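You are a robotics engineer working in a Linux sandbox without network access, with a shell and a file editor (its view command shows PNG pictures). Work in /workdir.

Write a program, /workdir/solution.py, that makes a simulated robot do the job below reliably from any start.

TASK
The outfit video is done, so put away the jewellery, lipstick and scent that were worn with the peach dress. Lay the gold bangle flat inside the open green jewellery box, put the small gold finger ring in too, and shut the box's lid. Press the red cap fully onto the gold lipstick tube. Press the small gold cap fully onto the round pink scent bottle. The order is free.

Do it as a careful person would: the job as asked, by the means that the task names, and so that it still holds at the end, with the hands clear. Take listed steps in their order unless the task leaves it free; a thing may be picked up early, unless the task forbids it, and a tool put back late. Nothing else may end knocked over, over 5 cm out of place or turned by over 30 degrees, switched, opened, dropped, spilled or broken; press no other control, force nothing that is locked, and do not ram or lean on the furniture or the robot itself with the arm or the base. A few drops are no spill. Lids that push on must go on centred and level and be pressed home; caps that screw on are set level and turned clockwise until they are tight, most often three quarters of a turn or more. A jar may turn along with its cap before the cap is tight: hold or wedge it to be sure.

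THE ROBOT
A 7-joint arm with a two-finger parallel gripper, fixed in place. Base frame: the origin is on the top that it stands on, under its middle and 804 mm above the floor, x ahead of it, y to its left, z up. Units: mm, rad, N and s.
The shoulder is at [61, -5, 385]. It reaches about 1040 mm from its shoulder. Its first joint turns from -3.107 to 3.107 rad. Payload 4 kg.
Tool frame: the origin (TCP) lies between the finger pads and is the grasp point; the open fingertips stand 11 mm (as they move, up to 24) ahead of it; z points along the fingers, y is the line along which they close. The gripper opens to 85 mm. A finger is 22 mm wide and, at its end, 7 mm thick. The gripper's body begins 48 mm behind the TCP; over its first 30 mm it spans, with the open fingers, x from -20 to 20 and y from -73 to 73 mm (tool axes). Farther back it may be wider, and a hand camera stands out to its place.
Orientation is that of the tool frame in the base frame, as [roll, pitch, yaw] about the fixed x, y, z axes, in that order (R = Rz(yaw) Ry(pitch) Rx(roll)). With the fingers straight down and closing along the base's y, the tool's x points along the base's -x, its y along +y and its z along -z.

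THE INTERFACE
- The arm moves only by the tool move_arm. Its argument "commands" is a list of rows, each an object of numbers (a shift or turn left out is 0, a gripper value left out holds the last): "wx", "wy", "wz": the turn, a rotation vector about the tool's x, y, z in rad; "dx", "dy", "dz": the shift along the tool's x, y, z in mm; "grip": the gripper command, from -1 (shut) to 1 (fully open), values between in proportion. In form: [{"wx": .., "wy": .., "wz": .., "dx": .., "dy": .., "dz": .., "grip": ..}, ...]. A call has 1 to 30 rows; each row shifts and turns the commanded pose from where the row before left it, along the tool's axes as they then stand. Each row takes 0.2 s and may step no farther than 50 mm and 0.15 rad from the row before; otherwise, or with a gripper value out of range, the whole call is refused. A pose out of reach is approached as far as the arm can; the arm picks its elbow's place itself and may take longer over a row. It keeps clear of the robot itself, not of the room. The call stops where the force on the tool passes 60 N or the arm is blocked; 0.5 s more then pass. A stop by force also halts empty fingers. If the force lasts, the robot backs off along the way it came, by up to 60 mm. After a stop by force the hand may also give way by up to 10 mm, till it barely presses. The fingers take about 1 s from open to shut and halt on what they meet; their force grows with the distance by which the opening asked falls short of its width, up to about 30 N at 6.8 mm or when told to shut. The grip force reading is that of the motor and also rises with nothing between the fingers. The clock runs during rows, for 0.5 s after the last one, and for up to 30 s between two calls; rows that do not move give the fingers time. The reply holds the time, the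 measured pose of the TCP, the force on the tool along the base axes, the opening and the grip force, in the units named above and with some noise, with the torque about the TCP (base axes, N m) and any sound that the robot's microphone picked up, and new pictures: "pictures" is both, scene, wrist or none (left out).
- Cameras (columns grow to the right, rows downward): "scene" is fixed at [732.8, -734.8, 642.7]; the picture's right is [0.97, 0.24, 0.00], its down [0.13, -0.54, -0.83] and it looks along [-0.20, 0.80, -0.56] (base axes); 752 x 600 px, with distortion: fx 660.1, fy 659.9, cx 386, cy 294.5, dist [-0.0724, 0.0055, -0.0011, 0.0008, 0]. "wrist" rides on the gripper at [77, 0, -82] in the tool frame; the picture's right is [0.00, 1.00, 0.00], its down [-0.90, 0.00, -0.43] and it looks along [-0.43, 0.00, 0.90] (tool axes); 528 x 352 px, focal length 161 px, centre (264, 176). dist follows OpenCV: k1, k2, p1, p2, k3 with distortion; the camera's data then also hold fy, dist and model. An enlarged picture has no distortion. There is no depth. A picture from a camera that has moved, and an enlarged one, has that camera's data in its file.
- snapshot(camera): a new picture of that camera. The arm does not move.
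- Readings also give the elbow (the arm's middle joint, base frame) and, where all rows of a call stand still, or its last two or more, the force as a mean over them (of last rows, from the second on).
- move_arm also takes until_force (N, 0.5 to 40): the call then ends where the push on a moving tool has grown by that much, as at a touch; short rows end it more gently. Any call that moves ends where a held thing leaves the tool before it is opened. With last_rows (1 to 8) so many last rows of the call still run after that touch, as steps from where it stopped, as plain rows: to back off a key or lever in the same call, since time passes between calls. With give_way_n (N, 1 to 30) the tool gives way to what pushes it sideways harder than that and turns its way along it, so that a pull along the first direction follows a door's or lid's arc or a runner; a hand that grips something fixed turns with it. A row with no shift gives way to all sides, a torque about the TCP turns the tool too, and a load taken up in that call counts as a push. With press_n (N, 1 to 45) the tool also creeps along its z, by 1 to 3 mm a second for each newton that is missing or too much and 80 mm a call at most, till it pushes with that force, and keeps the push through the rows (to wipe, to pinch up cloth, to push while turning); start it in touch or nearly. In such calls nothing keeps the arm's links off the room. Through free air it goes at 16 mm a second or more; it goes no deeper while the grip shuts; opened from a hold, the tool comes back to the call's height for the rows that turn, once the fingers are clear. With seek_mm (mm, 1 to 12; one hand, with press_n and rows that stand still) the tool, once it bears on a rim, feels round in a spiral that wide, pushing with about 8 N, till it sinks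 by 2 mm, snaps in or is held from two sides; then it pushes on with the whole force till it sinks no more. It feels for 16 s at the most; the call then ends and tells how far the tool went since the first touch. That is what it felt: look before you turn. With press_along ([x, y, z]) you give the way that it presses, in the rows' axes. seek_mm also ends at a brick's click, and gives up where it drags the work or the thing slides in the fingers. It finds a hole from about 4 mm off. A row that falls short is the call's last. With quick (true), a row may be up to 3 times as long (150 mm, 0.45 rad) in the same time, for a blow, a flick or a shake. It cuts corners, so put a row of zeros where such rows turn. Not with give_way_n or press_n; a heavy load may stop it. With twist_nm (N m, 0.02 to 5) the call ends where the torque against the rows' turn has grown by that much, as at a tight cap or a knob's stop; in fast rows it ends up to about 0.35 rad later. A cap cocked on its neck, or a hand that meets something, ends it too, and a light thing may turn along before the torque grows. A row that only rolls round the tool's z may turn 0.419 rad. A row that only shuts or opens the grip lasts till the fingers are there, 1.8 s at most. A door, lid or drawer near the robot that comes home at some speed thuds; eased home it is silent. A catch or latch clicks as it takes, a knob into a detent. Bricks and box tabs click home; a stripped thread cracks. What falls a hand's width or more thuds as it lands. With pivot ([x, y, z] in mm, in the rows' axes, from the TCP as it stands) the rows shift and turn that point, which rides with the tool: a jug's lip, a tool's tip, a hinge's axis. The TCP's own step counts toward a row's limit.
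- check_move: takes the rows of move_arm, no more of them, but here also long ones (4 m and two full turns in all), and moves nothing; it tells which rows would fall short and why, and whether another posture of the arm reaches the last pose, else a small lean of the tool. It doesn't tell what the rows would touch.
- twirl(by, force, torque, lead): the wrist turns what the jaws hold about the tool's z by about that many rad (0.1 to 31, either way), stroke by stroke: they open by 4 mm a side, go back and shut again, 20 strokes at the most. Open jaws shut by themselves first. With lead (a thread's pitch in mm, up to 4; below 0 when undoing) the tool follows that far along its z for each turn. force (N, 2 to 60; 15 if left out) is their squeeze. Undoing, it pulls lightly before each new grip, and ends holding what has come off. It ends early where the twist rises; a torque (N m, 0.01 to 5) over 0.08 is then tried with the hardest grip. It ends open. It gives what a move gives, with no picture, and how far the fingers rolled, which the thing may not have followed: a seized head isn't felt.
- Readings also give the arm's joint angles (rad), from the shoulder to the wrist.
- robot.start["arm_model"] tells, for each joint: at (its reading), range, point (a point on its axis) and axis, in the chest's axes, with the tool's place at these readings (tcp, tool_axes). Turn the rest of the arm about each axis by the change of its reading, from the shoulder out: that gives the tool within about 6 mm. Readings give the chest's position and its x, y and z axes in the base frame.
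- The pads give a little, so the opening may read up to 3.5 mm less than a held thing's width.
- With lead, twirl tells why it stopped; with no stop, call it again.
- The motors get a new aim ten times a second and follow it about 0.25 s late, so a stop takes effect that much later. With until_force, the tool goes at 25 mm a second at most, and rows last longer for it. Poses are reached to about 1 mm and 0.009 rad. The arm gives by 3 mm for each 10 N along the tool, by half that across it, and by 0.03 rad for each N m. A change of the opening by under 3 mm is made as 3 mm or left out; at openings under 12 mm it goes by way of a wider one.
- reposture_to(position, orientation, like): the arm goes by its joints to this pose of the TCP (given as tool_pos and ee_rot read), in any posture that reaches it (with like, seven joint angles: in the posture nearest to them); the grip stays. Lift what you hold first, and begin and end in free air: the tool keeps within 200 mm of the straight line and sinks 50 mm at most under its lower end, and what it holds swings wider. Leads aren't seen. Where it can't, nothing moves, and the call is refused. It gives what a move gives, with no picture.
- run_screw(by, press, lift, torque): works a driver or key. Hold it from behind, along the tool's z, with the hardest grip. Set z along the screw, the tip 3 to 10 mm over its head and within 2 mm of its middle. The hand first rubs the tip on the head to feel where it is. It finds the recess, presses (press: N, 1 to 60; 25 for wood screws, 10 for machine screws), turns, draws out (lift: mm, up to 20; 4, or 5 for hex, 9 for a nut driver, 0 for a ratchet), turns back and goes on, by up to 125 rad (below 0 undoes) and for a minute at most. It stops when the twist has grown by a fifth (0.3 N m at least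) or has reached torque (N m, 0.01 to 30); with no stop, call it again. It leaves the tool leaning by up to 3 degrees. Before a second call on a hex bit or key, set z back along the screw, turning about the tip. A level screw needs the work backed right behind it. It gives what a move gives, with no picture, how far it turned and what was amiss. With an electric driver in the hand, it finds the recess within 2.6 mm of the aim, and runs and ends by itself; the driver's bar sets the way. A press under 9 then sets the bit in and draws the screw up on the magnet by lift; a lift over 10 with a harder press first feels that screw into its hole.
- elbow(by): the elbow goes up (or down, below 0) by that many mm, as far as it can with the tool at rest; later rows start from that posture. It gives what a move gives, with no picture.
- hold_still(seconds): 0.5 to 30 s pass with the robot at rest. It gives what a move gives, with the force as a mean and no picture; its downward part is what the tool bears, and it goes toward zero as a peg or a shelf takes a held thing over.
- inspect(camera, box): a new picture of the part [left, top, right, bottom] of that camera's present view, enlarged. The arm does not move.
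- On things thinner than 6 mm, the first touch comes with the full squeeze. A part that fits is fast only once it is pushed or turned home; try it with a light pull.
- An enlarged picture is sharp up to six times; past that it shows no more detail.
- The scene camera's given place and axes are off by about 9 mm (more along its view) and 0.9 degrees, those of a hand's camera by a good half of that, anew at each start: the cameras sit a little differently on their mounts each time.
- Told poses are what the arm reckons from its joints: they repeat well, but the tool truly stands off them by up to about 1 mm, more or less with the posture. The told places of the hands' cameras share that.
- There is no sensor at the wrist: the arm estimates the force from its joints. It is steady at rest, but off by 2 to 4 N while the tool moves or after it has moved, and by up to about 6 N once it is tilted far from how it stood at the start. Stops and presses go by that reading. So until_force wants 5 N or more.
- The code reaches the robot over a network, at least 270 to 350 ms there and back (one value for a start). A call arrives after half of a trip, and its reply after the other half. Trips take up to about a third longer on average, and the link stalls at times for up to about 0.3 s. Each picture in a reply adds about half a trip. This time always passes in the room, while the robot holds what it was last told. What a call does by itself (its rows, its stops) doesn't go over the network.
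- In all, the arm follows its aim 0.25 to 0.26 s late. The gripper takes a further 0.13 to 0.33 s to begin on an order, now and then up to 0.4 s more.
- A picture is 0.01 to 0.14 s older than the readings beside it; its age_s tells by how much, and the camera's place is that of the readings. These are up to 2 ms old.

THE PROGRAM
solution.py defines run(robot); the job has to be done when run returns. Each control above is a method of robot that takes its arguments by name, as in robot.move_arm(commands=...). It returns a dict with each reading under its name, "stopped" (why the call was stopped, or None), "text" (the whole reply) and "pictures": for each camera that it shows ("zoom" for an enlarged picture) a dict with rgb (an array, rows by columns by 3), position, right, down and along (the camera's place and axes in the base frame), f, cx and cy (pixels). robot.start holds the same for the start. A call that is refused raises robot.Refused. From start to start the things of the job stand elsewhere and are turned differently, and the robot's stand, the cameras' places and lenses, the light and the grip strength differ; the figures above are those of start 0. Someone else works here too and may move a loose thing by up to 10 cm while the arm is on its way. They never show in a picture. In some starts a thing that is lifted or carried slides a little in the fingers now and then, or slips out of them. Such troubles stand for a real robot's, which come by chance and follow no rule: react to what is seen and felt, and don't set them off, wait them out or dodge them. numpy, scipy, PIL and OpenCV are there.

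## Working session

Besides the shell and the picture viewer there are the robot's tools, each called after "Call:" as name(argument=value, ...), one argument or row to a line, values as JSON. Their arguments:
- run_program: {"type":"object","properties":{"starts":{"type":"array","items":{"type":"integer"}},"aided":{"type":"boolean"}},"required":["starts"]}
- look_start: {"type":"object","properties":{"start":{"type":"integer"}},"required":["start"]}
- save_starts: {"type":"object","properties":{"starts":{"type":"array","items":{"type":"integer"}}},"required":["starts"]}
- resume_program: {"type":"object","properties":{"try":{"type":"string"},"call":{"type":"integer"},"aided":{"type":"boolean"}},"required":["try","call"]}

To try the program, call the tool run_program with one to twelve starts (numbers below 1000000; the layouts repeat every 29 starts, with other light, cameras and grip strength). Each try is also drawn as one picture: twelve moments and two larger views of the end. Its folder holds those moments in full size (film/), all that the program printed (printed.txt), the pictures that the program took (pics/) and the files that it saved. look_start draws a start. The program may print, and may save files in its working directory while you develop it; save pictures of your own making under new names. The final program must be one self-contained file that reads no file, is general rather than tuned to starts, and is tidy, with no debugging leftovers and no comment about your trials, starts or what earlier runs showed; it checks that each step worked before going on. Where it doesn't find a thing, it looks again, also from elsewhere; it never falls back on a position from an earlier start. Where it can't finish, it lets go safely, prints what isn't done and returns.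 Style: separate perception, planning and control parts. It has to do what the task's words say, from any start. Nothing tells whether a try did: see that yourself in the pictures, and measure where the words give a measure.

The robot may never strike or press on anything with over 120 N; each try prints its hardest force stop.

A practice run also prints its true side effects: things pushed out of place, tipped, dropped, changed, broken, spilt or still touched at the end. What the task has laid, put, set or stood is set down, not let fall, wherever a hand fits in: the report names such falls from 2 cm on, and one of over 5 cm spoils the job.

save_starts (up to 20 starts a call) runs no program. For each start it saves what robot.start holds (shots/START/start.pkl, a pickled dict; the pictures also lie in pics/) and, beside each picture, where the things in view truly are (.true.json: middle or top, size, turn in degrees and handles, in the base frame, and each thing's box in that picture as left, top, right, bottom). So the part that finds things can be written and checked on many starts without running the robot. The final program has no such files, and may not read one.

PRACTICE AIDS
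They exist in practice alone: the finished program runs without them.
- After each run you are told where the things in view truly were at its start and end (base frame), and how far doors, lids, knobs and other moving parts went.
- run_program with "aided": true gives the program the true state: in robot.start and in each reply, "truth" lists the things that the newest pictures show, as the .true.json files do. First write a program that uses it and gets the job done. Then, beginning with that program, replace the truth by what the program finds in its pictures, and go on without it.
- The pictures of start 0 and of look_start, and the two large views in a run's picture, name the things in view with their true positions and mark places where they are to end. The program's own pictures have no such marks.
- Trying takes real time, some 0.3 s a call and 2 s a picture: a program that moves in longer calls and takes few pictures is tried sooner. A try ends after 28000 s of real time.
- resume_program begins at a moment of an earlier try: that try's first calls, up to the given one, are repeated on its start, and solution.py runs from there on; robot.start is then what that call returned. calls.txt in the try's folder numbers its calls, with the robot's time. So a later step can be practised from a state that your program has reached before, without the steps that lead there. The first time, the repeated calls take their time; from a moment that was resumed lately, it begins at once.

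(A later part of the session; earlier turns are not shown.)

```bash
cd /workdir && cat src/c_vision.py; cat dev/build.sh
```

```text
# ======================================================================================
# Perception
# ======================================================================================

# How far a colour's tint has to drop across an outline for that to count as an edge.
EDGE_CONTRAST = {"gold": 0.13, "red": 0.2, "pink": 0.2, "green": 0.12}


class View:
    """A picture without distortion, and the camera that took it."""

    def __init__(self, rgb, pose, f, centre):
        self.rgb, self.pose, self.f, self.centre = rgb, pose, f, np.asarray(centre, float)

    @classmethod
    def of(cls, picture):
        """The view of a picture as the robot gives it."""
        rgb, f, cx, cy = picture["rgb"], picture["f"], picture["cx"], picture["cy"]
        if "dist" in picture:
            lens = np.array([[f, 0, cx], [0, picture.get("fy", f), cy], [0, 0, 1]])
            ideal = np.array([[f, 0, cx], [0, f, cy], [0, 0, 1]])
            rgb = cv2.undistort(rgb, lens, np.asarray(picture["dist"], float), None, ideal)
        axes = Rotation.from_matrix(np.column_stack([picture["right"], picture["down"], picture["along"]]))
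        return cls(rgb, Pose(np.asarray(picture["position"], float), axes.as_matrix()), f, (cx - 0.5, cy - 0.5))

    @classmethod
    def joined(cls, tiles):
        """One view from equally enlarged parts of a camera's picture."""
        centre = np.max([tile.centre for tile in tiles], axis=0)
        corners = [np.round(centre - tile.centre).astype(int) for tile in tiles]
        width, height = np.max(corners, axis=0) + tiles[0].size
        rgb = np.zeros((height, width, 3), np.uint8)
        for tile, (left, top) in zip(tiles, corners):
            rgb[top:top + tile.size[1], left:left + tile.size[0]] = tile.rgb
        return cls(rgb, tiles[0].pose, tiles[0].f, centre)

    @property
    def size(self):
        return np.array(self.rgb.shape[1::-1])

    def placed(self, pose):
        """The same picture with the camera's pose given in another frame."""
        view = copy.copy(self)
        view.pose = pose
        return view

    def project(self, points):
        local = self.pose.local(points)
        return self.centre + self.f * local[..., :2] / np.maximum(local[..., 2:], 1e-3)

    def depth(self, point):
        return self.pose.local(point)[2]

    def contains(self, pixels, margin=0):
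        return np.all((pixels >= margin) & (pixels <= self.size - 1 - margin), axis=-1)

    def at_height(self, pixel, z):
        """Where the ray of a pixel comes down to a height; None if it does not."""
        ray = self.pose.R @ np.append((np.asarray(pixel) - self.centre) / self.f, 1)
        if ray[2] > -0.1 or z > self.pose.p[2]:
            return None
        return self.pose.p + ray * (z - self.pose.p[2]) / ray[2]

    def slid(self, thing, z):
        """A thing moved along the line of sight until its middle is at a height."""
        return thing.shifted(self.at_height(self.project(thing.middle), z) - thing.middle)

    @cached_property
    def tints(self):
        """For each colour a map that grows with likeness to it, whatever the brightness."""
        light = np.log(cv2.GaussianBlur(self.rgb.astype(np.float32), (0, 0), 0.7) + 12)
        warm, yellow = light[..., 0] - light[..., 1], light[..., 1] - light[..., 2]
        return {"gold": yellow, "red": warm, "pink": warm - yellow, "green": -warm}

    @cached_property
    def colours(self):
        """For each colour a map from 0 to 1 of how surely a pixel has it."""
        def ramp(values, low, high):
            return np.clip((values - low) / (high - low), 0, 1)

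        def around(values):
            small = cv2.resize(values, None, fx=1 / 8, fy=1 / 8, interpolation=cv2.INTER_AREA)
            small = cv2.medianBlur(np.clip(small * 100 + 100, 0, 255).astype(np.uint8), 25)
            return (cv2.resize(small, tuple(self.size)).astype(np.float32) - 100) / 100

        warm, yellow, pink = self.tints["red"], self.tints["gold"], self.tints["pink"]
        return {"gold": ramp(yellow - around(yellow), 0.08, 0.26) * ramp(yellow, 0.25, 0.45) * ramp(-pink, -0.05, 0.15),
                "red": ramp(warm, 0.55, 0.8) * ramp(pink, 0.3, 0.6),
                "pink": ramp(pink, 0.25, 0.45) * ramp(-yellow, -0.2, -0.05) * ramp(warm, 0.2, 0.35),
                "green": ramp(-warm, -0.04, 0.08)}


def paint(view, thing, corner, size):
    """Masks, by colour, of the visible parts of a thing in a window of the view."""
    parts = sorted(thing.parts(), key=lambda part: -np.linalg.norm(part[1].mean(0) - view.pose.p))
    masks = {colour: np.zeros(size[::-1], np.uint8) for colour, _ in parts}
    for colour, points in parts:
        hull = cv2.convexHull(np.round((view.project(points) - corner) * 16).astype(np.int32))
        for name, mask in masks.items():
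            cv2.fillConvexPoly(mask, hull, 255 * (name == colour), cv2.LINE_8, 4)
    return {colour: mask > 0 for colour, mask in masks.items()}


def stencil(view, thing):
    """Weights, by colour, that sum a colour inside a thing's outline less that around it; and their corner."""
    pixels = view.project(thing.points())
    extent = np.ptp(pixels, axis=0)
    if extent.max() < 6 or extent.max() > view.size.max():
        return None, None
    rim = int(np.clip(0.12 * extent.min(), 2, 12))
    corner = np.floor(pixels.min(0)).astype(int) - rim - 1
    masks = paint(view, thing, corner, tuple(np.ceil(extent).astype(int) + 2 * rim + 3))
    whole = np.any(list(masks.values()), axis=0)
    near = cv2.distanceTransform((~whole).astype(np.uint8), cv2.DIST_L2, 3)
    band = (near > 1) & (near <= rim + 1)
    shares = {colour: np.sqrt(mask.sum()) for colour, mask in masks.items() if mask.any()}
    weights = {colour: (masks[colour] / masks[colour].sum() - band / band.sum()) * share / sum(shares.values())
               for colour, share in shares.items()}
    return {colour: weight.astype(np.float32) for colour, weight in weights.items()}, corner


def window(image, corner, size):
    """A part of an image, with zeros where it lies outside."""
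    shift = np.float32([[1, 0, -corner[0]], [0, 1, -corner[1]]])
    return cv2.warpAffine(image, shift, (int(size[0]), int(size[1])), flags=cv2.INTER_NEAREST)


def match(view, colours, thing, reach):
    """Slide a thing level by up to `reach` pixels to where it fits the colours best: (score, thing)."""
    weights, corner = stencil(view, thing)
    if weights is None:
        return 0.0, thing
    size = np.array(next(iter(weights.values())).shape[::-1]) + 2 * reach
    scores = sum(cv2.matchTemplate(window(colours[colour], corner - reach, size), weight, cv2.TM_CCORR)
                 for colour, weight in weights.items())
    _, score, _, best = cv2.minMaxLoc(scores)
    middle = view.at_height(view.project(thing.middle) + best - reach, thing.middle[2])
    return (0.0, thing) if middle is None else (score, thing.shifted(middle - thing.middle))


def detect(view, colours, guesses, allowed, keep=3):
    """The best places, as (score, thing), for a thing that stands in one of the guessed attitudes."""
    cell = 32
    main = colours[SHAPES[guesses[0].name][0][0]]
    mass = cv2.boxFilter(main, -1, (2 * cell, 2 * cell), normalize=False)
    found = []
    for pixel in itertools.product(*(range(cell, side + cell, 2 * cell) for side in view.size)):
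        pixel = np.minimum(pixel, view.size - 1)
        if mass[pixel[1], pixel[0]] < 10:
            continue
        for guess in guesses:
            middle = view.at_height(pixel, guess.middle[2])
            if middle is not None and allowed(middle, 2 * cell * view.depth(middle) / view.f):
                score, thing = match(view, colours, guess.shifted(middle - guess.middle), cell + 4)
                if score > 0.15:
                    found.append((score, thing))
    found = [match(view, colours, thing, 8) for _, thing in sorted(found, key=lambda hit: -hit[0])[:8 * keep]]
    best = []
    for score, thing in sorted(found, key=lambda hit: -hit[0]):
        is_new = all(flat_distance(thing.middle, other.middle) > thing.radius for _, other in best)
        if is_new and allowed(thing.middle, 0):
            best.append((score, thing))
    return best[:keep]


@dataclass
class Outline:
    """Points on the predicted outline of a thing, and the edges that the picture shows near them."""
    ends: np.ndarray      # pairs of indices into the thing's points
    along: np.ndarray     # how far each outline point lies from the first to the second
    normals: np.ndarray
    edges: np.ndarray
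    seen: np.ndarray      # whether an edge was found
    trust: np.ndarray

    def misfit(self, pixels):
        points = pixels[self.ends[:, 0]] * (1 - self.along[:, None]) + pixels[self.ends[:, 1]] * self.along[:, None]
        return np.sum((points - self.edges) * self.normals, axis=1)


def find_edges(tint, points, normals, reach, contrast):
    """Along each normal, where the tint drops most clearly near the point: (offsets, found)."""
    offsets = np.arange(-reach - 3, reach + 3.01, 0.5)
    grid = (points[:, None] + offsets[None, :, None] * normals[:, None]).astype(np.float32)
    profile = cv2.remap(tint, grid[..., 0], grid[..., 1], cv2.INTER_LINEAR, borderMode=cv2.BORDER_REPLICATE)
    drop = profile[:, :-10] - profile[:, 10:]
    slope = profile[:, 3:-7] - profile[:, 7:-3]
    offsets = offsets[5:-5]
    merit = np.minimum(slope, 2 * contrast) + 0.3 * slope
    merit *= (1 - 0.5 * (offsets / (reach + 1)) ** 2) * (drop > contrast)
    peaks = (slope[:, 1:-1] >= slope[:, :-2]) & (slope[:, 1:-1] > slope[:, 2:])
    merit = merit[:, 1:-1] * peaks
    rows, best = np.arange(len(points)), merit.argmax(1) + 1
    before, at, after = (slope[rows, best + k] for k in (-1, 0, 1))
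    shift = (before - after) / np.minimum(before - 2 * at + after, -1e-6) / 2
    return offsets[best] + 0.5 * np.clip(shift, -1, 1), merit.max(1) > 0.4 * contrast


def may_hide(screen, points, view):
    """Whether a convex point set may stand between the camera and any of the points."""
    faces = ConvexHull(screen).equations
    eye, nearest = faces[:, :3] @ view.pose.p + faces[:, 3], (points @ faces[:, :3].T + faces[:, 3]).min(0)
    return view.pose.local(screen)[:, 2].min() > 5 and not np.any((eye > 0) & (nearest > -5))


def trace(view, thing, reach, screens):
    """The Outline of a thing, left out where its own parts or the `screens` (convex point sets) hide it."""
    parts = thing.parts()
    starts = np.cumsum([0] + [len(points) for _, points in parts])
    parts += [(None, screen) for screen in screens if may_hide(screen, thing.points(), view)]
    pixels = [view.project(points) for _, points in parts]
    ranges = [np.linalg.norm(points.mean(0) - view.pose.p) for _, points in parts]
    hulls = [cv2.convexHull(p.astype(np.float32), returnPoints=False)[:, 0] for p in pixels]
    sides = []
    for p, hull in zip(pixels, hulls):
        step = p[np.roll(hull, -1)] - p[hull]
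        length = np.maximum(np.linalg.norm(step, axis=1), 1e-9)
        sides.append((p[hull], step, length, step[:, ::-1] * [1, -1] / length[:, None]))
    pieces = []
    for k, (colour, _) in enumerate(parts[:len(starts) - 1]):
        first, step, length, normal = sides[k]
        total = np.append(0, np.cumsum(length))
        marks = np.arange(1.0, total[-1], max(2.5, total[-1] / 300))
        side = np.searchsorted(total, marks) - 1
        along = (marks - total[side]) / length[side]
        points = first[side] + step[side] * along[:, None]
        shown = view.contains(points, 3)
        for j, (other, _) in enumerate(parts):
            if j != k and (other == colour or ranges[j] < ranges[k]):
                beyond = points + 1.5 * normal[side]
                shown &= np.max(beyond @ sides[j][3].T - np.sum(sides[j][0] * sides[j][3], axis=1), axis=1) > 0.3
        if shown.any():
            side, along, points = side[shown], along[shown], points[shown]
            offsets, seen = find_edges(view.tints[colour], points, normal[side], reach, EDGE_CONTRAST[colour])
            ends = np.column_stack([hulls[k][side], np.roll(hulls[k], -1)[side]]) + starts[k]
            # Glass has no crisp outline: its colour tells the bottle, but only the neck places it.
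            trust = np.full(len(seen), 0.002 if colour == "pink" else 0.2)
            pieces.append((ends, along, normal[side], points + offsets[:, None] * normal[side], seen, trust))
    return Outline(*map(np.concatenate, zip(*pieces))) if pieces else None


@dataclass
class Fit:
    """A thing as fitted to some views."""
    thing: Thing
    support: float        # the share of the outline that lies on an edge, in the view where that is least


def fit(views, thing, freedom, slack, screens=()):
    """Move a thing until its outline lies on the edges of the views.

    `freedom` is how far it may be off in each value of Thing.nudged (0 holds that value), and `slack` how
    far its outline may be off at first.
    """
    spread = np.pad(np.array(freedom, float), (0, 7 - len(freedom)))
    units = np.diag(spread)[spread > 0]
    scales = [view.f / max(view.depth(thing.middle), 20) for view in views]

    def misfits(values):
        points = thing.nudged(values @ units).points()
        return [outline.misfit(view.project(points)) for view, outline in zip(views, outlines)]

    values = np.zeros(len(units))
    for reach in [*np.geomspace(slack, 0.4, 6), 0.4]:
        reaches = [max(2.5, reach * scale) for scale in scales]
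        outlines = [trace(view, thing.nudged(values @ units), pixels, screens) for view, pixels in zip(views, reaches)]
        if not all(outline and outline.seen.any() for outline in outlines):
            return Fit(thing, 0.0)
        seen = np.concatenate([outline.seen for outline in outlines])
        widths = np.repeat(reaches, [len(outline.seen) for outline in outlines]) / 3
        trust = np.concatenate([outline.trust for outline in outlines])[seen]
        for _ in range(3):
            errors, *probes = [(np.concatenate(misfits(values + step)) / widths)[seen]
                               for step in [0, *1e-3 * np.eye(len(values))]]
            slopes = (np.column_stack(probes) - errors[:, None]) / 1e-3
            weights = trust / (1 + errors ** 2)
            normal = slopes.T @ (slopes * weights[:, None]) + np.eye(len(values))
            values = values - np.linalg.solve(normal, slopes.T @ (weights * errors) + values)
    support = min(np.average(outline.seen & (np.abs(errors) < max(1.5, 0.7 * scale)), weights=outline.trust)
                  for outline, errors, scale in zip(outlines, misfits(values), scales))
    return Fit(thing.nudged(values @ units), float(support))


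#!/bin/bash
cd /workdir; cat src/[a-z]_*.py > solution.py; [ "$1" = final ] || cat dev/debug.py >> solution.py; python -m pyflakes solution.py 2>/dev/null; python -c "import ast;ast.parse(open('solution.py').read())"; wc -l solution.py
```

```bash
cd /workdir && sed -n 1,300p src/g_job.py
```

```text
# ======================================================================================
# The job
# ======================================================================================

ROUNDS, ATTEMPTS = 3, 4
HARMLESS_FALL = 25.0
DEPTH_SLACK = 15.0        # how far the hand camera may sit off along its view
TELLING_SUPPORT = 0.7     # the share of its outline that tells a thing from another of its colour and girth
CAP_GAP = 2.5             # the largest gap that is measured under a cap that is home
RIM_SEARCH = [(0, 0), (0, -0.8), (-0.8, 0), (0.8, 0), (0, 0.8), (-1, -1), (1, -1), (1, 1), (-1, 1),
              (0, -1.7), (-1.7, 0), (1.7, 0), (0, 1.7)]
SEARCH_PLACES = [(520, -0.1), (400, 0.7), (760, -0.3), (330, 1.4), (780, 0.4), (300, -0.2), (620, 1.0)]


class Job:
    """Knows where the things are and what the hand holds, and does the steps."""

    def __init__(self, robot):
        self.arm = Arm(robot)
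        self.cameras = Cameras(robot)
        self.table = 0.0
        self.edge = None          # of the table
        self.things = {}          # those that the hand camera has confirmed
        self.hints = {}           # where the scene camera suggests them
        self.clutter = {}         # round each thing
        self.fallen = {}          # how far each thing fell that has not been set down since
        self.vacated = []         # things as they lay where they were taken from
        self.failures = []        # poses of the tool at the setbacks of the present step
        self.lids = (LID_OPEN,)   # the angles at which the lid may be
        self.held = None          # the thing in the hand, in the hand camera's frame
        self.held_look = None     # the same as the pictures show it, in the tool frame

    # ---- what is known ----

    def note(self, thing):
        """Record a thing, and give it as recorded: the box or a hoop that is about on the table is right on it."""
        height = thing.points()[:, 2].min() - self.table
        self.things[thing.name] = thing.shifted(UP * -height) if thing.name in (BOX, *HOOPS) and height < 3 else thing
        return self.things[thing.name]

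    def others(self, *names):
        return [thing for name, thing in self.things.items() if name not in names]

    @property
    def all_clutter(self):
        return np.vstack([np.empty((0, 2)), *self.clutter.values()])

    def room(self, *without):
        return Room.among(self.table, self.others(*without), self.all_clutter, self.failures)

    def room_at(self, base, name):
        """The room for putting a thing on `base`; hoops in the box are too low to be in the way."""
        return self.room(name, *(HOOPS if base == BOX else [base]))

    @property
    def grip(self):
        """The tool's pose in the frame of the held thing."""
        return (self.cameras.seat @ self.held.pose).inverse()

    def load(self, tool):
        """The held thing, with the tool at a pose."""
        return replace(self.held, pose=tool @ self.grip.inverse())

    @property
    def body(self):
        """Points of the hand and of its load, in the tool frame."""
        if not self.held:
            return hand_points(round(self.arm.opening))
        return carried_body(self.held.name, self.grip, HOLDS[self.held.name].sag)

    @property
    def hand_screens(self):
        """What the hand and its load hide from the hand camera, in the tool frame."""
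        return hand_screens(round(self.arm.opening)) + (self.load(ORIGIN).screens() if self.held else [])

    def guesses(self, name):
        """The attitudes in which a thing is looked for."""
        if name not in self.fallen:
            return guesses_for(name, self.table, self.lids)
        known, box = self.things.get(name), self.things.get(BOX)
        is_far_from_box = box and known and outside(box, known.middle) >= 120
        return fallen_guesses(name, self.table, None if is_far_from_box else box)

    def is_on_table(self, point, margin=0.0):
        return within_reach(point, margin) and (not self.edge or self.edge.local(point)[0] < 25 + margin)

    def spots(self, name):
        """The places, as (cost, pose), at which a thing may end."""
        if name in SOCKETS:
            return [(0, self.things[SOCKETS[name].base].pose.shifted(UP * SOCKETS[name].home))]
        box = self.things[BOX]
        return floor_spots(box, *(hoop for hoop in self.others(name) if hoop.name in HOOPS and lies_in(hoop, box)))

    def free_places(self):
        """The places on the table from which things have been taken."""
        return [thing.middle for thing in self.vacated if thing.points()[:, 2].min() < self.table + 4]

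    # ---- moving and looking ----

    def route(self, goal, *without):
        box = self.things.get(BOX)
        hazards = self.held and (box if box and box.lid > LID_SHUT else None, self.edge)
        return plan_route(self.arm.pose, self.arm.twist, goal, self.body, self.room(*without), hazards)

    def travel(self, goal, *without):
        """Take the hand to a pose, clear of all the things but those named."""
        _, poses = self.route(goal, *without)
        if poses is None:
            self.failures.append(goal)
            raise Setback("there is no clear way for the hand")
        self.arm.go(poses)

    def watch(self):
        """Follow, roughly, the tall things that someone has moved; gives their names."""
        if self.cameras.scene_skew is None:
            return []
        view = self.cameras.glance()
        moved = [displaced(view, self.things[name], self.others(name)) for name in TALL_THINGS if name in self.things]
        return [self.note(thing).name for thing in moved if thing]

    def views_of(self, thing, distance, shifts, **wishes):
        """Poses from which to look at a thing."""
        self.watch()
        point = thing.pose.apply(UP * (60 if thing.name == BOX else thing.height * 0.7))
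        room = self.room() if thing.name == BOX else self.room(thing.name)
        return plan_views(point, distance, shifts, self.cameras.seat, self.body, room, **wishes)

    def close_up(self, thing, margin):
        points = thing.points()
        middle = (points.min(0) + points.max(0)) / 2
        return self.cameras.close_up(self.arm.pose, middle, np.linalg.norm(points - middle, axis=1).max() + margin)

    def examine(self, name, view, allowed):
        """Look closely at a view's candidates for a thing, and note the first that proves to be it."""
        others = self.others(name)
        for candidate in candidates(view, self.guesses(name), others, allowed):
            close = self.close_up(candidate, 15)
            if name in self.fallen:
                thing = interpret([close], candidate.middle, self.guesses(name), others)
            else:
                thing = confirm([close], candidate, others, 6, DEPTH_SLACK, TELLING_SUPPORT)
                thing = thing and close.slid(thing, candidate.middle[2])
            if thing:
                self.note(thing)
                self.clutter[name] = clutter_in(view, self.table, self.things.values(), self.arm.pose.apply(self.body))
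                return close
        return None

    def look_round(self, hint, sides):
        """Look for a thing near a place, from up to so many sides."""
        def is_near(point, margin):
            return flat_distance(point, hint.middle) < 170 + margin and self.is_on_table(point, margin)

        tried = []
        for _ in range(sides):
            self.travel(self.views_of(hint, 420 if hint.name == BOX else 330, [0], avoid=tried)[0])
            view = self.close_up(hint, 130)
            tried.append(view.pose.p)
            close = self.examine(hint.name, view, is_near)
            if close:
                return close
        return None

    def search(self, name):
        """A close view of a thing: where it was, where the scene camera shows it, or else anywhere on the table."""
        hints = [self.things[name]] if name in self.things else self.hints.pop(name, [])[:1]
        close = hints and self.look_round(hints[0], 3 if name in self.fallen else 2)
        if not close:
            self.things.pop(name, None)
            for hint in candidates(self.cameras.overview("scene"), self.guesses(name), [], self.is_on_table)[:2]:
                close = close or self.look_round(hint, 2)
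        for distance, angle in SEARCH_PLACES:
            if not close:
                self.travel(self.views_of(Thing(RING, level(table_place(distance, angle, self.table))), 400, [0])[0])
                close = self.examine(name, self.cameras.overview("wrist"), self.is_on_table)
        if not close:
            if name in HOLDS:
                self.fallen.setdefault(name, 0.0)
            raise Setback(f"the {name} is not to be seen")
        return close

    def locate(self, name):
        """Find a thing; if it has fallen, also tell from several sides how it lies."""
        views = [self.search(name)]
        if name in self.fallen:
            thing = self.things[name]
            for _ in range(2):
                self.travel(self.views_of(thing, 200, [0], slant=0.6, avoid=[view.pose.p for view in views])[0])
                views.append(self.close_up(thing, 20))
            self.note(interpret(views[1:], thing.middle, self.guesses(name), self.others(name)) or thing)
        return self.things[name]

    def views_from_two_sides(self, thing, like):
        """Close views of a thing from two places near the orientation `like`."""
        views = []
        for pose in self.views_of(thing, 270 if thing.name == BOX else 185, [-35, 35], like=like):
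            self.travel(pose)
            views.append(self.close_up(thing, 12))
        return views

    def measure(self, name, like):
        """Place a thing exactly, with the hand near the orientation `like`."""
        thing = confirm(self.views_from_two_sides(self.things[name], like), self.things[name], self.others(name), 8, 3)
        if not thing:
            raise Setback(f"the {name} is not where it was")
        return self.note(thing)

    def sees_in_place(self, thing, tolerance):
        screens = [self.arm.pose.apply(screen) for screen in self.hand_screens] + screens_of(self.others(thing.name))
        return is_unmoved(self.close_up(thing, 10), thing, screens, tolerance)

    def hover_over(self, thing, hover, *without):
        """Go to a pose over a thing, and make sure that the thing is still there and no other has come near."""
        self.travel(hover, *without)
        self.arm.settle(hover, 1.0)
        for name in self.watch():
            raise Setback(f"the {name} has been moved")
        if not self.sees_in_place(thing, 5 if thing.name == BOX else 2.5):
            raise Setback(f"the {thing.name} is not where it was")

    def calibrate(self):
        """Measure how the hand camera sits and how high the table is, by viewing one thing from all round."""
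        plans = [(name, calibration_poses(self.things[name].middle, self.cameras.seat, self.room()))
                 for name in (RING, BANGLE, GOLD_CAP, RED_CAP) if name in self.things]
        for name, poses in sorted(plans, key=lambda plan: -len(plan[1])):
            thing, sightings = self.things[name], []
            for pose in poses:
                self.travel(pose)
                view = self.close_up(thing, 28)
                seen = confirm([view], thing, [], 28, DEPTH_SLACK)
                if seen:
                    sightings.append((view, view.project(seen.middle)))
            if len(sightings) >= 6:
                mount, middle, misses = solve_mount(sightings, thing.middle)
                table = middle[2] - thing.height / 2
                if np.sum(misses < 1.1) >= max(6, 0.7 * len(misses)) and abs(table) < 12:
                    self.cameras.mount, self.table = mount, table
                    return
        raise Setback("the hand camera could not be calibrated")

    def get_bearings(self):
        """Find all the things and the table's edge, and measure how the two cameras sit."""
        scene = self.cameras.overview("scene")
        self.hints = survey(scene, self.table)
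        self.arm.grip(30)
        views = {}
        for name in (*TALL_THINGS, *HOOPS, GOLD_CAP):    # last the cap, which has the outline of the ring
            try:
                views[name] = self.search(name)
            except Setback as setback:
                print(f"Looking round: {setback}.")
        self.calibrate()
        for name, view in views.items():
            old, true_view = self.things[name], view.placed(view.pose @ self.cameras.mount)
            place = true_view.at_height(view.project(old.middle), self.table + old.height / 2)
            self.things[name] = old.shifted(place - old.middle)
        self.edge = table_edge(self.all_clutter, [ORIGIN.p, *(thing.pose.p for thing in self.things.values())])
        self.cameras.scene_skew = skew_of(scene, [self.things[name] for name in TALL_THINGS if name in views])

    # ---- handling ----

    def is_holding(self):
        return self.arm.opening > HOLDS[self.held.name].width - 3.8

    def check_grip(self):
        """Make sure that the thing is still held, and allow for any slide between the fingers."""
        if not self.is_holding():
            raise Setback(f"the {self.held.name} is not in the hand")
        seat, thing = self.cameras.seat, self.load(ORIGIN)
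        view = self.close_up(self.load(self.arm.pose), 10)
        near, fingers = view.placed(seat), hand_screens(round(self.arm.opening))
        if self.held_look is None:
            thing = fit([near], thing, (0, 2), 3, fingers).thing
        result = fit([near], self.held_look or thing, (2, 1, 2, 0.01, 0.03, 0.01), 4, fingers)
        if self.held_look is None:
            self.held_look = result.thing
        elif result.support > 0.5 and outline_shift(near, result.thing, self.held_look) > 0.8:
            thing = replace(thing, pose=result.thing.pose @ self.held_look.pose.inverse() @ thing.pose)
            self.held_look = result.thing
        self.held = replace(thing, pose=seat.inverse() @ thing.pose)
        return view

    def take(self, thing, visit):
        """Pick a thing up by a Visit planned for it; gives the Visit as it was made."""
        name, hold, excess = thing.name, HOLDS[thing.name], excess_width(thing, visit.pose.R)
        self.arm.grip(hold.opening + excess)
        measured = self.measure(name, visit.pose.R)
        visit = visit.shifted(measured.middle - thing.middle)
        self.hover_over(measured, visit.hover, name)
        # A hoop is so thin that the fingertips have to rest on what it lies on.
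        touched = self.arm.feel(visit.pose.shifted(UP * -6 * (name in HOOPS)))
        if touched and self.arm.pose.p[2] > visit.pose.p[2] + 3:
            self.arm.go([visit.hover], 20)
            raise Setback(f"the fingers met something above the {name}")
        if name in SOCKETS:
            self.arm.settle(visit.pose, 1.0, 2)
        self.arm.grip(0)
        if not -3.8 < self.arm.opening - hold.width < 3.8 + excess:
            self.arm.grip(hold.opening + excess)
            self.arm.go([visit.hover], 20)
```

```bash
cd /workdir && sed -n 300,580p src/g_job.py
```

```text
            self.arm.go([visit.hover], 20)
            raise Setback(f"the fingers did not close on the {name}")
        camera = self.close_up(measured, 10).pose
        self.held, self.held_look = replace(measured, pose=camera.inverse() @ measured.pose), None
        self.vacated.append(self.things.pop(name))
        self.check_grip()
        self.arm.go([visit.hover], 20)
        return visit

    def set_down(self, visit):
        """From the hover, lower the held thing until it is borne; let go and draw back."""
        self.arm.settle(visit.hover, 1.0)
        self.arm.feel(visit.pose.shifted(UP * -12))
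        if not self.is_holding():
            raise Setback(f"the {self.held.name} slipped out")
        self.arm.rise(1.0)
        self.let_go()
        self.arm.go([visit.hover], 20)

    def let_go(self):
        """Open the fingers; how the thing lies is unsure until it has been looked at."""
        name = self.held.name
        self.things[name], self.held, self.fallen[name] = self.load(self.arm.pose), None, 0.0
        self.arm.grip(max(release_opening(name), self.arm.opening + 8))

    def put_back(self):
        """Set the held thing down where a thing was taken from, or else right below."""
        self.check_grip()
        spots = [(flat_distance(place, self.arm.pose.p) / 50, level([*place[:2], self.table + 2]))
                 for place in self.free_places()]
        _, visit = plan_visit(spots, self.grip, carried_body(self.held.name, self.grip), self.room(), 30)
        if visit and self.route(visit.hover)[1]:
            self.travel(visit.hover)
        else:
            height = self.load(self.arm.pose).pose.p[2] - self.table
            visit = Visit(self.arm.pose.shifted(UP * -height), self.arm.pose)
        self.set_down(visit)

    def transfer(self, name, base):
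        """The Visits that pick a thing up and put it in its place on `base`."""
        visits = plan_transfer(self.things[name], self.room(name), self.spots(name), self.room_at(base, name))
        if visits is None:
            raise Setback(f"the hand cannot take the {name} as it lies")
        return visits

    def placing(self, base):
        """The Visit that puts the held thing in its place on `base`."""
        name = self.held.name
        _, visit = plan_placing(name, self.grip, self.arm.pose.p, self.spots(name), self.room_at(base, name))
        if visit is None:
            raise Setback(f"the {name} cannot be put in its place with this grip")
        return visit

    def approach(self, base):
        """Carry the held thing to beside its place on `base`, from where that can be seen; gives the Visit there."""
        visit, target, room = self.placing(base), self.things[base], self.room_at(base, self.held.name)

        def wish(pose):
            shown = shown_share(self.cameras.prospect(ORIGIN), self.hand_screens, pose.local(target.landmark()))
            return 3 * max(0, 0.7 - shown) + self.route(pose)[0]

        offsets = gate_offsets(visit.hover, self.body, target) if base == BOX else [45 * bearing(a) for a in SPINS[::3]]
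        self.travel(plan_lookout(visit.hover, offsets, self.arm.pose, wish, self.body, room))
        return visit

    def bring(self, name, base):
        """Take a thing that has been located and hold it over its place on `base`; gives the Visit there."""
        self.locate(base)
        self.measure(base, self.transfer(name, base)[1].pose.R)
        self.take(self.things[name], self.transfer(name, base)[0])
        visit = base not in self.watch() and self.approach(base)
        if not visit or not self.sees_in_place(self.things[base], 5 if base == BOX else 2):
            self.locate(base)
            self.measure(base, self.placing(base).pose.R)
            visit = self.approach(base)
        self.check_grip()
        self.arm.go([visit.hover], 15)
        return visit

    def draw_out(self, ring):
        """If upright fingers cannot get round the ring, draw it over the table to where they can."""
        drawing = plan_drawing(ring, self.room(RING))
        if drawing:
            visit, way = drawing
            self.arm.grip(DRAWING_OPENING)
            self.hover_over(ring, visit.hover, RING)
            self.arm.feel(visit.pose.shifted(UP * -6))
            self.arm.go([self.arm.pose.shifted(way - UP * 0.5)], 5)
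            self.arm.go([self.arm.pose.shifted(visit.hover.p - visit.pose.p)], 10)
            self.things[RING] = ring.shifted(way)
            self.locate(RING)

    def stand_up(self, name):
        """Turn a fallen cap, grip by grip, until it stands on its mouth."""
        for _ in range(5):
            cap = self.locate(name)
            if cap.axis[2] > 0.7:
                del self.fallen[name]
                return
            spots = [cap.middle] * bool(cap.middle[2] < self.table + 30) + self.free_places()
            _, visits = plan_righting(cap, self.room(name), spots)
            if visits is None:
                raise Setback(f"the hand cannot take the {name} as it lies")
            self.take(cap, visits[0])
            self.travel(visits[1].hover)
            self.set_down(visits[1])
        raise Setback(f"the {name} does not stand upright")

    def lay_again(self, hoop):
        """Lift a hoop that has fallen into the box and set it down properly, if the fingers fit round it."""
        room = self.room(hoop.name)
        visits = plan_transfer(hoop, room, [(0, hoop.pose)], room)
        if visits:
            self.set_down(self.take(hoop, visits[0]))

    def push_home(self, cap):
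        """Press a cap that sits loosely on its place, from above with the shut fingers."""
        self.arm.grip(0)
        visit = plan_pushing(cap, self.room(cap.name, SOCKETS[cap.name].base))
        self.hover_over(cap, visit.hover)
        self.arm.go([visit.pose.shifted(UP * 4)], 5)
        self.arm.press(visit.pose, np.inf, visit.pose.p[2] - self.gap_under(cap))
        self.arm.go([visit.hover], 20)

    def is_stowed(self, name):
        """Whether a hoop is seen to lie in the box, near where it is thought to be."""
        box, thought = self.things[BOX], self.things.get(name)
        if not thought:
            return False
        flat = Thing(name, level([*thought.middle[:2], box.pose.p[2] + BOX_FLOOR]))
        views = self.views_from_two_sides(flat, self.arm.pose.R)
        hoop = interpret(views, thought.middle, [flat, thought], self.others(name))
        self.things[name] = hoop or thought
        return bool(hoop) and lies_in(hoop, box)

    def gap_under(self, cap):
        """How far a cap stands above its home."""
        socket = SOCKETS[cap.name]
        return cap.pose.p[2] - self.things[socket.base].pose.p[2] - socket.home

    # ---- the steps ----

    def stow(self, name):
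        """Lay the bangle or the ring in the box."""
        hoop = self.locate(name)
        if BOX not in self.things or not lies_in(hoop, self.things[BOX]):
            if name == RING:
                self.draw_out(hoop)
            self.set_down(self.bring(name, BOX))
        elif self.fallen.get(name, 0) > HARMLESS_FALL:
            self.lay_again(hoop)
        if not self.is_stowed(name):
            raise Setback(f"the {name} does not lie properly in the box")
        self.fallen[name] = 0.0

    def shut_lid(self, _):
        """Make sure that both hoops are in the box, and ease the lid down by its knob."""
        box = self.locate(BOX)
        for name in HOOPS:
            if box.lid > LID_SHUT and not self.is_stowed(name):
                self.stow(name)
                box = self.locate(BOX)
        if box.lid > LID_SHUT:
            self.arm.grip(KNOB_WIDTH + 16)
            box = self.measure(BOX, plan_closing(box, self.room(BOX, *HOOPS))[0].R)
            above, first, *arc = plan_closing(box, self.room(BOX, *HOOPS))
            self.hover_over(box, above)
            self.lids = (LID_OPEN, 0.0)
            if self.arm.feel(first):
                raise Setback("the fingers met the lid")
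            self.arm.settle(first, 1.0, 2)
            self.arm.grip(0)
            if abs(self.arm.opening - KNOB_WIDTH) > 4.5:
                self.arm.grip(KNOB_WIDTH + 16)
                raise Setback("the fingers did not close on the knob")
            self.arm.follow(arc[:-1], 5)
            self.arm.feel(arc[-1].shifted(UP * -6), 1.0)
            self.things[BOX], short = replace(box, lid=0.0), self.arm.pose.p[2] - arc[-1].p[2]
            self.arm.grip(KNOB_WIDTH + 16)
            self.arm.rise(50)
            if short > 6:
                raise Setback("the lid did not come right down")
        if self.measure(BOX, self.arm.pose.R).lid > LID_SHUT:
            raise Setback("the lid is not shut")

    def put_on(self, name):
        """Take a cap, guide it onto its place and press; tells whether it snapped."""
        socket = SOCKETS[name]
        if name in self.fallen:
            self.stand_up(name)
        else:
            self.locate(name)
        visit = self.bring(name, socket.base)
        mouth = self.check_grip().pose.apply(self.held.pose.p)
        home = self.arm.pose.shifted(self.things[socket.base].pose.apply(UP * socket.home) - mouth)
        rim = home.p[2] + socket.rim - socket.home
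        for offset in RIM_SEARCH:
            line = home.shifted(turn(UP * heading_of(home.R)) @ [*offset, 0])
            self.arm.settle(line.shifted(UP * (rim + 4 - line.p[2])), 0.35)
            outcome = self.arm.press(line, rim, home.p[2])
            if not self.is_holding():
                raise Setback(f"the {name} slipped out")
            if outcome != "rim":
                self.let_go()
                self.arm.rise(45)
                return outcome == "home"
            self.arm.rise(8)
        self.arm.go([visit.hover], 20)
        raise Setback(f"the {name} catches on the rim")

    def seated(self, name):
        """The cap, measured, if it sits on the thing that it belongs to; else None."""
        socket = SOCKETS[name]
        cap, base = self.things.get(name), self.things.get(socket.base)
        if not cap or not base or flat_distance(cap.middle, base.middle) > 15:
            return None
        views = self.views_from_two_sides(cap, attitude(heading_of(self.arm.pose.R), 0.5))
        guesses = [Thing(name, base.pose.shifted(UP * height)) for height in np.arange(socket.home, socket.rim + 12, 4)]
        best = max((fit(views, guess, (1, 1, 3), 2.5) for guess in guesses), key=lambda result: result.support)
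        if best.support < 0.55:
            return None
        self.things[name] = best.thing
        return best.thing

    def cap(self, name):
        """Press a cap fully onto the thing that it belongs to."""
        snapped = False
        cap = self.seated(name)
        if not cap:
            snapped = self.put_on(name)
            cap = self.seated(name)
        if cap and (not snapped or self.gap_under(cap) > CAP_GAP):
            self.push_home(cap)
            cap = self.seated(name)
        if not cap or self.gap_under(cap) > CAP_GAP:
            raise Setback(f"the {name} is not on")

    def withdraw(self):
        """Note a thing that has slipped out, put back one that is still held, and get the hand clear."""
        if self.held and not self.is_holding():
            name, place = self.held.name, self.load(self.arm.pose).pose.p
            self.things[name], self.held = Thing(name, level([*place[:2], self.table])), None
            self.fallen[name] = place[2] - self.table
        if self.held:
            self.put_back()
        self.arm.rise(max(0, self.table + CLUTTER_HEIGHT - self.arm.pose.apply(self.body)[:, 2].min()))
        self.arm.unwind()

    def attempt(self, step, *arguments):
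        """Do a step, retrying after setbacks; tells whether it got done."""
        self.failures = []
        for _ in range(ATTEMPTS):
            try:
                self.withdraw()
                step(*arguments)
                return True
            except Exception as trouble:    # whatever it is, the hand must not be left holding or touching anything
                print(f"Setback: {trouble}.")
                self.failures.append(self.arm.pose)
        return False


def run(robot):
    """Do each step that is due, come back to those that failed, and tell what is left undone."""
    job = Job(robot)
    job.attempt(job.get_bearings)
    left = {BANGLE: (job.stow, "the bangle is not in the box"), RING: (job.stow, "the ring is not in the box"),
            BOX: (job.shut_lid, "the lid is not shut"),
            RED_CAP: (job.cap, "the lipstick is not capped"), GOLD_CAP: (job.cap, "the scent is not capped")}
    for _ in range(ROUNDS):
        for name, (step, _) in list(left.items()):
            is_due = name != BOX or left.keys().isdisjoint(HOOPS)
            if is_due and job.attempt(step, name):
                del left[name]
    undone = [what for _, what in left.values()] + ["the hand is not clear"] * (not job.attempt(job.withdraw))
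    print("Not done: " + "; ".join(undone) + "." if undone else "All done.")
```

```bash
cd /workdir && sed -n 1,345p src/e_planning.py
```

```text
# ======================================================================================
# Planning
# ======================================================================================

SHOULDER = np.array([60.0, 0.0, 385.0])
UPPER_ARM, FOREARM, WRIST_TO_TCP = 420.8, 314.4, 309.5
STAND = [(ORIGIN, np.array([-135.0, -140.0, -10.0]), np.array([130.0, 265.0, 102.0])),
         (ORIGIN, np.array([-70.0, -70.0, 0.0]), np.array([125.0, 70.0, 450.0])),
         (ORIGIN, np.array([-115.0, 135.0, 0.0]), np.array([-15.0, 235.0, 1200.0]))]
EASY_DISTANCE = 480.0     # from the arm's axis; there the hand can turn and lean every way
CLUTTER_HEIGHT = 80.0     # what else lies about on the table is taken to be lower than this
DRAWING_OPENING = 22      # keeps the other fingertip clear of the ring while one is hooked into it
SPINS = np.radians(np.arange(0, 360, 15))


def attitude(heading, tilt=0.0):
    """Fingers down with the camera toward `heading`, then leaned so that they point that way by `tilt`."""
    return turn(UP * heading) @ turn([0, -tilt, 0]) @ np.diag([1.0, -1.0, -1.0])


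def heading_of(R):
    return np.arctan2(R[0, 1], -R[1, 1])


def azimuth(point):
    return np.arctan2(point[1] - SHOULDER[1], point[0] - SHOULDER[0])


def table_place(distance, angle, z):
    """The place at a distance and an azimuth from the arm's upright axis."""
    return SHOULDER * [1, 1, 0] + distance * bearing(angle) + UP * z


def wrist_of(pose):
    return pose.p - WRIST_TO_TCP * pose.R[:, 2]


def elbow_of(pose):
    """About where the arm puts its elbow: up, and leaning the way that the hand leans."""
    reach = wrist_of(pose) - SHOULDER
    along = 0.5 + (UPPER_ARM ** 2 - FOREARM ** 2) / (2 * reach @ reach)
    out = 0.7 * UP - pose.R[:, 2]
    out -= reach * (out @ reach) / (reach @ reach)
    return SHOULDER + along * reach + out * np.sqrt(max(0, UPPER_ARM ** 2 - along ** 2 * (reach @ reach)) / (out @ out))


def twist_of(pose):
    """How far the hand is turned from having its camera on the side away from the robot."""
    return wrap(heading_of(pose.R) - azimuth(wrist_of(pose)))


def stretch(pose):
    """How near the arm is to its limits of reach at a pose: 0 when at ease, infinite beyond them."""
    wrist = wrist_of(pose)
    span, out = np.linalg.norm(wrist - SHOULDER), flat_distance(wrist, SHOULDER)
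    if not 260 < span < 732 or out < 200:
        return np.inf
    bend = np.arccos((FOREARM ** 2 + span ** 2 - UPPER_ARM ** 2) / (2 * FOREARM * span))
    slope, outward = np.arctan2(wrist[2] - SHOULDER[2], out) - bend, bearing(azimuth(wrist))
    along, under = (pose.R[:, 2] @ (outward * np.cos(a) + UP * np.sin(a)) for a in (slope, slope - np.pi / 2))
    if along < np.cos(1.9):
        return np.inf
    # A wrist that straightens may flip over, and so may the shoulder under a wrist that comes near its axis.
    flipping = 2.5 * max(0, 0.45 - under) + (max(0, 260 - out) / 40) ** 2
    reaching = (max(0, span - 660) / 45) ** 2 + (max(0, span - 716) / 5) ** 2
    return reaching + (max(0, 300 - span) / 30) ** 2 + flipping


def strain(pose):
    """The cost of working at a pose."""
    twist = abs(twist_of(pose))
    return stretch(pose) + 0.15 * twist ** 2 + 4 * max(0, twist - 2.55) if twist < 2.88 else np.inf


class Room:
    """What the hand has to keep clear of: the table, blocks that stand for things, and unknown clutter.

    It also keeps the hand from the poses in `failures`, so that a second try goes another way.
    """

    def __init__(self, table, blocks, clutter=(), failures=(), places=()):
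        self.table, self.failures = table, failures
        self.blocks = [(frame @ level((low + high) / 2), (high - low) / 2) for frame, low, high in blocks]
        self.clutter = cKDTree(clutter) if len(clutter) else None
        self.azimuths = [azimuth(place) for place in places]

    @classmethod
    def among(cls, table, things, clutter=(), failures=()):
        blocks = [part for thing in things for part in thing.blocks()]
        return cls(table, STAND + blocks, clutter, failures, [thing.middle for thing in things])

    def sway(self, pose):
        """The cost of an elbow that swings out beside all the things, to where walls and shelves may be."""
        elbow, known = elbow_of(pose), [azimuth(pose.p), *self.azimuths]
        beyond = np.clip(max(min(known) - azimuth(elbow), azimuth(elbow) - max(known)), 0, np.pi / 2)
        return (max(0, flat_distance(elbow, SHOULDER) * np.sin(beyond) - 40) / 35) ** 2

    def gaps(self, points):
        """For each of a stack of point sets its distance from the nearest block, up to 30."""
        cloud = points.reshape(-1, 3)
        low, high, gaps = cloud.min(0), cloud.max(0), np.full(len(cloud), 30.0)
        for frame, half in self.blocks:
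            extent = np.abs(frame.R) @ half + 30
            if np.all((frame.p + extent > low) & (frame.p - extent < high)):
                near = np.flatnonzero(cloud[:, 2] < frame.p[2] + extent[2])
                beyond = np.abs(frame.local(cloud[near])) - half
                x, y, z = beyond.T
                outside = np.sqrt(np.maximum(x, 0) ** 2 + np.maximum(y, 0) ** 2 + np.maximum(z, 0) ** 2)
                gaps[near] = np.minimum(gaps[near], outside)
        return gaps.reshape(points.shape[:-1]).min(-1)

    def risk(self, poses, body, wanted=14.0):
        """The cost of bringing the body to these poses; infinite if it would touch something."""
        pose = poses[0]
        first = pose.apply(body)
        if first[:, 2].min() < self.table - 1.5 or self.gaps(first) < 1.0:
            return np.inf
        gap = self.gaps(np.array([each.apply(body) for each in poses])).min()
        if gap < 1.0:
            return np.inf
        low = first[first[:, 2] < self.table + CLUTTER_HEIGHT]
        crowding = 0.0
        if self.clutter is not None and len(low):
            crowding = np.mean(np.clip(1 - self.clutter.query(low[:, :2])[0] / 25, 0, 1) ** 2)
        headroom = first[body[:, 2] < -50, 2].min() - self.table
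        repeats = sum(max(0, 1 - np.linalg.norm(failure.p - pose.p) / 100 - angle_between(failure.R, pose.R) / 0.6)
                      for failure in self.failures)
        tightness = max(0, 1 - gap / wanted) ** 2 + max(0, 1 - headroom / 35) ** 2
        return 4 * tightness + 8 * crowding + repeats + self.sway(pose)


def cheapest(options, surcharge):
    """Of (cost, option) pairs the one whose cost and surcharge are least: (total, option)."""
    best = (np.inf, None)
    for cost, option in sorted(options, key=lambda pair: pair[0]):
        if cost >= best[0]:
            break
        total = cost + surcharge(option)
        if total < best[0]:
            best = (total, option)
    return best


def between(start, goal, step):
    """Poses along the straight way from one pose to another, without the first."""
    swing = Rotation.from_matrix(goal.R @ start.R.T).as_rotvec()
    count = max(1, int(np.ceil(max(np.linalg.norm(goal.p - start.p) / step, np.linalg.norm(swing) / 0.13))))
    return [Pose(start.p + share * (goal.p - start.p), turn(share * swing) @ start.R)
            for share in np.arange(1, count + 1) / count]


def length_of(stops):
    return sum(map(flat_distance, stops, stops[1:]))


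def track(stops, count):
    """So many evenly spaced places on a way by the stops that bends round the robot, without the first."""
    marks = np.cumsum([0] + [flat_distance(a, b) + 1 for a, b in zip(stops, stops[1:])])
    distances, angles = [flat_distance(stop, SHOULDER) for stop in stops], [azimuth(stop) for stop in stops]
    return np.array([table_place(np.interp(mark, marks, distances), np.interp(mark, marks, angles), 0)
                     for mark in np.linspace(0, marks[-1], count + 1)[1:]])


def exposure(edge, stops):
    """The cost of carrying a thing by the stops, for the chance that it would go over the table's edge if it fell."""
    beyond = edge.local(track(stops, 20))[:, 0] if edge else -np.inf
    return length_of(stops) / 25 * np.mean(np.exp(np.minimum(beyond, 20) / 40))


def sweep(start, twist, goal, way, turning, leaning):
    """Poses that take the hand round the robot by the places in `way`; `turning` and `leaning` time its turns."""
    def lean(pose):
        return attitude(heading_of(pose.R)).T @ pose.R

    def heading(pose, twist):
        return twist + wrap(azimuth(wrist_of(pose)) - azimuth(pose.p))

    stops, climb = [start.p, *way, goal.p], goal.p[2] - start.p[2]
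    first, last = heading(start, twist), heading(goal, twist_of(goal))
    swing = Rotation.from_matrix(lean(start).T @ lean(goal)).as_rotvec()
    count = int(np.hypot(length_of(stops), climb) / 30 + (abs(last - first) + np.linalg.norm(swing)) / 0.13) + 1
    poses = []
    for share, place in zip(np.arange(1, count + 1) / count, track(stops, count)):
        turned, leaned = (np.interp(share, timing, (0, 1)) for timing in (turning, leaning))
        R = attitude(azimuth(place) + first + turned * (last - first)) @ lean(start) @ turn(leaned * swing)
        poses.append(Pose(place + UP * (start.p[2] + share * climb), R))
    return poses


def outside(box, points):
    """How far each point lies beside the box, seen from above."""
    return np.linalg.norm(np.maximum(np.abs(box.pose.local(points)[..., :2]) - BOX_HALF, 0), axis=-1)


def ways_across(start, goal, box, edge):
    """(cost, places passed) of the best ways between two places: round the box and away from the edge, if given."""
    ways = [[]] + [[(start + goal) / 2 - edge.R[:, 0] * inward] for inward in (0, 40) if edge]
    for margin in (45, 80, 120) if box else ():
        corners = box.pose.apply(np.array([(1, 1, 0), (1, -1, 0), (-1, -1, 0), (-1, 1, 0)]) * [*BOX_HALF + margin, 0])
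        ways += [[corners[(first + step * k) % 4] for k in range(count)]
                 for first in range(4) for step, count in ((1, 1), (1, 2), (-1, 2))]
    options = [((length_of([start, *way, goal]) - flat_distance(start, goal)) / 200, way) for way in ways
               if not (box and way) or outside(box, track([start, *way, goal], 30)).min() > 0]
    options.append((3, [table_place(EASY_DISTANCE, (azimuth(start) + azimuth(goal)) / 2, 0)]))
    options = [(cost + exposure(edge, [start, *way, goal]), way) for cost, way in options]
    return sorted(options[:-1], key=lambda pair: pair[0])[:8] + options[-1:]


def plan_route(start, twist, goal, body, room, hazards=None):
    """A way up from `start`, across above the clutter, and down to `goal`, as low as is safe: (cost, poses).

    For a loaded hand, `hazards` are the open box and the table's edge. So that nothing can fall into the
    one from a height, or over the other, the way keeps from both, and is rather long than high.
    """
    def raised(pose, height, slanted):
        rise = max(0.0, room.table + height - pose.apply(body)[:, 2].min())
        return pose.shifted(rise * (pose.R[:, 2] / min(pose.R[2, 2], -0.5) if slanted else UP))

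    def build(height, slanted, *manner):
        top, far = raised(start, height, slanted), raised(goal, height, slanted)
        return between(start, top, 15), sweep(top, twist, far, *manner), between(far, goal, 15)

    def surcharge(option):
        up, across, down = build(*option)
        effort = max(stretch(pose) for pose in across + down) + min(max(stretch(pose) for pose in up), 3.0)
        if effort == np.inf:
            return np.inf
        points = np.array([pose.apply(body) for pose in up + across + down])
        gaps = room.gaps(points)
        wanted = np.concatenate([np.full(len(up), ends[0]), np.full(len(across), 20), np.full(len(down), ends[1])])
        if np.any(gaps < np.minimum(1.0, wanted - 0.5)):
            return np.inf
        sag = max(0.0, room.table + CLUTTER_HEIGHT - points[len(up):len(up) + len(across), :, 2].min())
        sway = max(0, max(map(room.sway, across[::2])) - max(room.sway(start), room.sway(goal)))
        cost = 0.2 * effort + sway + sag / 5 + np.max(np.minimum(wanted, 20) - gaps).clip(0) / 3
        if shun:
            margins = outside(shun, points[:, body[:, 2] > 15].mean(1))
            cost += max(0, min(30, margins[0], margins[-1]) - margins.min()) / 4
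        return cost

    shun, edge = hazards or (None, None)
    ends = room.gaps(np.array([start.apply(body), goal.apply(body)]))
    ways = ways_across(start.p, goal.p, shun, edge)
    timings = {(0, 1): 0, (0, 0.4): 0.15, (0.6, 1): 0.15}
    options = [(extra + rise / (15 if hazards else 80) + 0.2 * slanted + timings[turning] + timings[leaning],
                (CLUTTER_HEIGHT + 6 + rise, slanted, way, turning, leaning))
               for rise, slanted, (extra, way), turning, leaning
               in itertools.product((0, 30, 65, 110, 160), (False, True), ways, timings, timings)]
    cost, option = cheapest(options, surcharge)
    if option is None:
        return cost, None
    up, across, down = build(*option)
    return cost, [up[-1], *across, down[-1]]


def plan_views(point, distance, shifts, seat, body, room, like=None, slant=0.38, avoid=()):
    """Poses, `shifts` apart sideways, from which the hand camera sees a point past the fingers.

    They keep to the orientation `like`, or else look at about `slant` from the vertical; and they keep
    the camera away from the places in `avoid`.
    """
    sight = turn([0, -0.2, 0]) @ UP
    tilts = np.radians(np.arange(-30, 61, 10))
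    attitudes = [attitude(azimuth(point) + spin, tilt) for spin in SPINS[::2] for tilt in tilts]
    options = []
    for R in attitudes + ([] if like is None else [like]):
        ray = R @ sight
        for extra in (0, 30, 60, 100):
            eye = point - (distance + extra) * ray
            poses = [Pose(eye + shift * R[:, 1] - R @ seat.p, R) for shift in shifts]
            if like is None:
                off = 3 * abs(np.arccos(-ray[2]) - slant) + 0.5 * abs(twist_of(poses[0]))
            else:
                off = 3 * angle_between(R, like)
            stale = sum(max(0, 4 - np.linalg.norm(eye - place) / 40) for place in avoid)
            options.append((max(map(strain, poses)) + off + stale + extra / 60, poses))

    def surcharge(poses):
        if min(pose.apply(body)[:, 2].min() for pose in poses) < room.table + CLUTTER_HEIGHT + 5:
            return np.inf
        lines = np.linspace(point, [pose.apply(seat.p) for pose in poses], 40)[5:]
        wanted = np.minimum(15, np.linalg.norm(lines[:, 0] - point, axis=1) / 4)
        return room.risk(poses, body, 30) + 8 * max(0, 1 - np.min(room.gaps(lines) / wanted)) ** 2

    _, poses = cheapest(options, surcharge)
    if poses is None:
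        raise Setback("there is no place to look from")
    return poses


def calibration_poses(point, seat, room):
    """Poses that show a point to the hand camera from many sides and in many parts of its picture."""
    poses = []
    for twist, tilt, seen_at in [(-1.7, 0, (10, 0, 200)), (-1.7, 0, (40, 0, 330)), (0, 0, (40, 0, 330)),
                                 (1.7, 0, (40, 0, 330)), (1.7, 0, (10, 0, 200)), (0, 0, (10, 0, 190)),
                                 (0, 0, (110, 90, 200)), (0, 0, (110, -90, 200)), (0, 0.45, (0, 0, 220)),
                                 (0, -0.25, (110, 0, 190)), (-0.9, 0.3, (60, 0, 230)), (0.9, 0.3, (60, 0, 230))]:
        R = attitude(azimuth(point) + twist, tilt)
        for rise in (0, 50):
            pose = Pose(point - R @ seen_at + UP * rise, R)
            line = np.linspace(point + UP * 25, pose.apply(seat.p), 40)
            if strain(pose) + room.risk([pose], hand_points(30), 30) < 4 and room.gaps(line) > 10:
                poses.append(pose)
                break
    return poses


@dataclass(frozen=True)
class Hold:
    """How a thing is gripped."""
    width: float          # between the pads
    opening: float        # to go round the thing
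    height: float         # of the pads' lowest corner above the thing's foot
    sides: tuple          # how far beside the thing's middle the grip may lie
    tilts: tuple          # in degrees
    tilt_cost: float
    slides: tuple = ()    # how far off the pads' middle an upright grip may also lie
    sag: float = 0.0      # how far the thing's free side may sink while it is carried


HOLDS = {BANGLE: Hold(5.6, 22, 0.2, (-32.2, 32.2), (0, 8, -8, 16, -16, 24, 32), 10.0, sag=16.0),
         RING: Hold(24.4, 38, 0.2, (0,), (0, 4, -4, 8, -8, 12, -12, 16, -16, 20, -20, 26), 35.0, (-6, 6)),
         RED_CAP: Hold(19.2, 35, 13.0, (0,), tuple(range(-20, 71, 5)), 1.5),
         GOLD_CAP: Hold(21.0, 37, 5.0, (0,), tuple(range(-20, 71, 5)), 1.5)}


def low_corner(tilt, opening):
    """The point between the fingertips' lowest corners, in the frame of a tool that leans by `tilt`."""
    return np.array([-PAD_HALF if tilt >= 0 else PAD_HALF, 0, fingertip(opening)])


def grips_for(name):
    """(cost, pose of the tool in the thing's frame) for each way to hold a thing."""
    hold, grips = HOLDS[name], []
    for tilt, side in itertools.product(np.radians(hold.tilts), hold.sides):
        R, corner = attitude(0, tilt), low_corner(tilt, hold.width)
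        # A leaning pad reaches low only near its corner, so the thing is taken nearer to that.
        if name in SOCKETS:
            ahead = PAD_HALF * np.cos(2 * tilt)
        else:
            ahead = min(PAD_HALF, 0.19 * Thing(name, ORIGIN).height / max(abs(np.tan(tilt)), 1e-3))
        grip = Pose(np.array([np.sign(corner[0]) * ahead, side, hold.height]) - R @ corner, R)
        grips.append((hold.tilt_cost * abs(tilt), grip))
        grips += [(abs(slide) / 4, grip.shifted([slide, 0, 0])) for slide in hold.slides if tilt == 0]
    return grips
```

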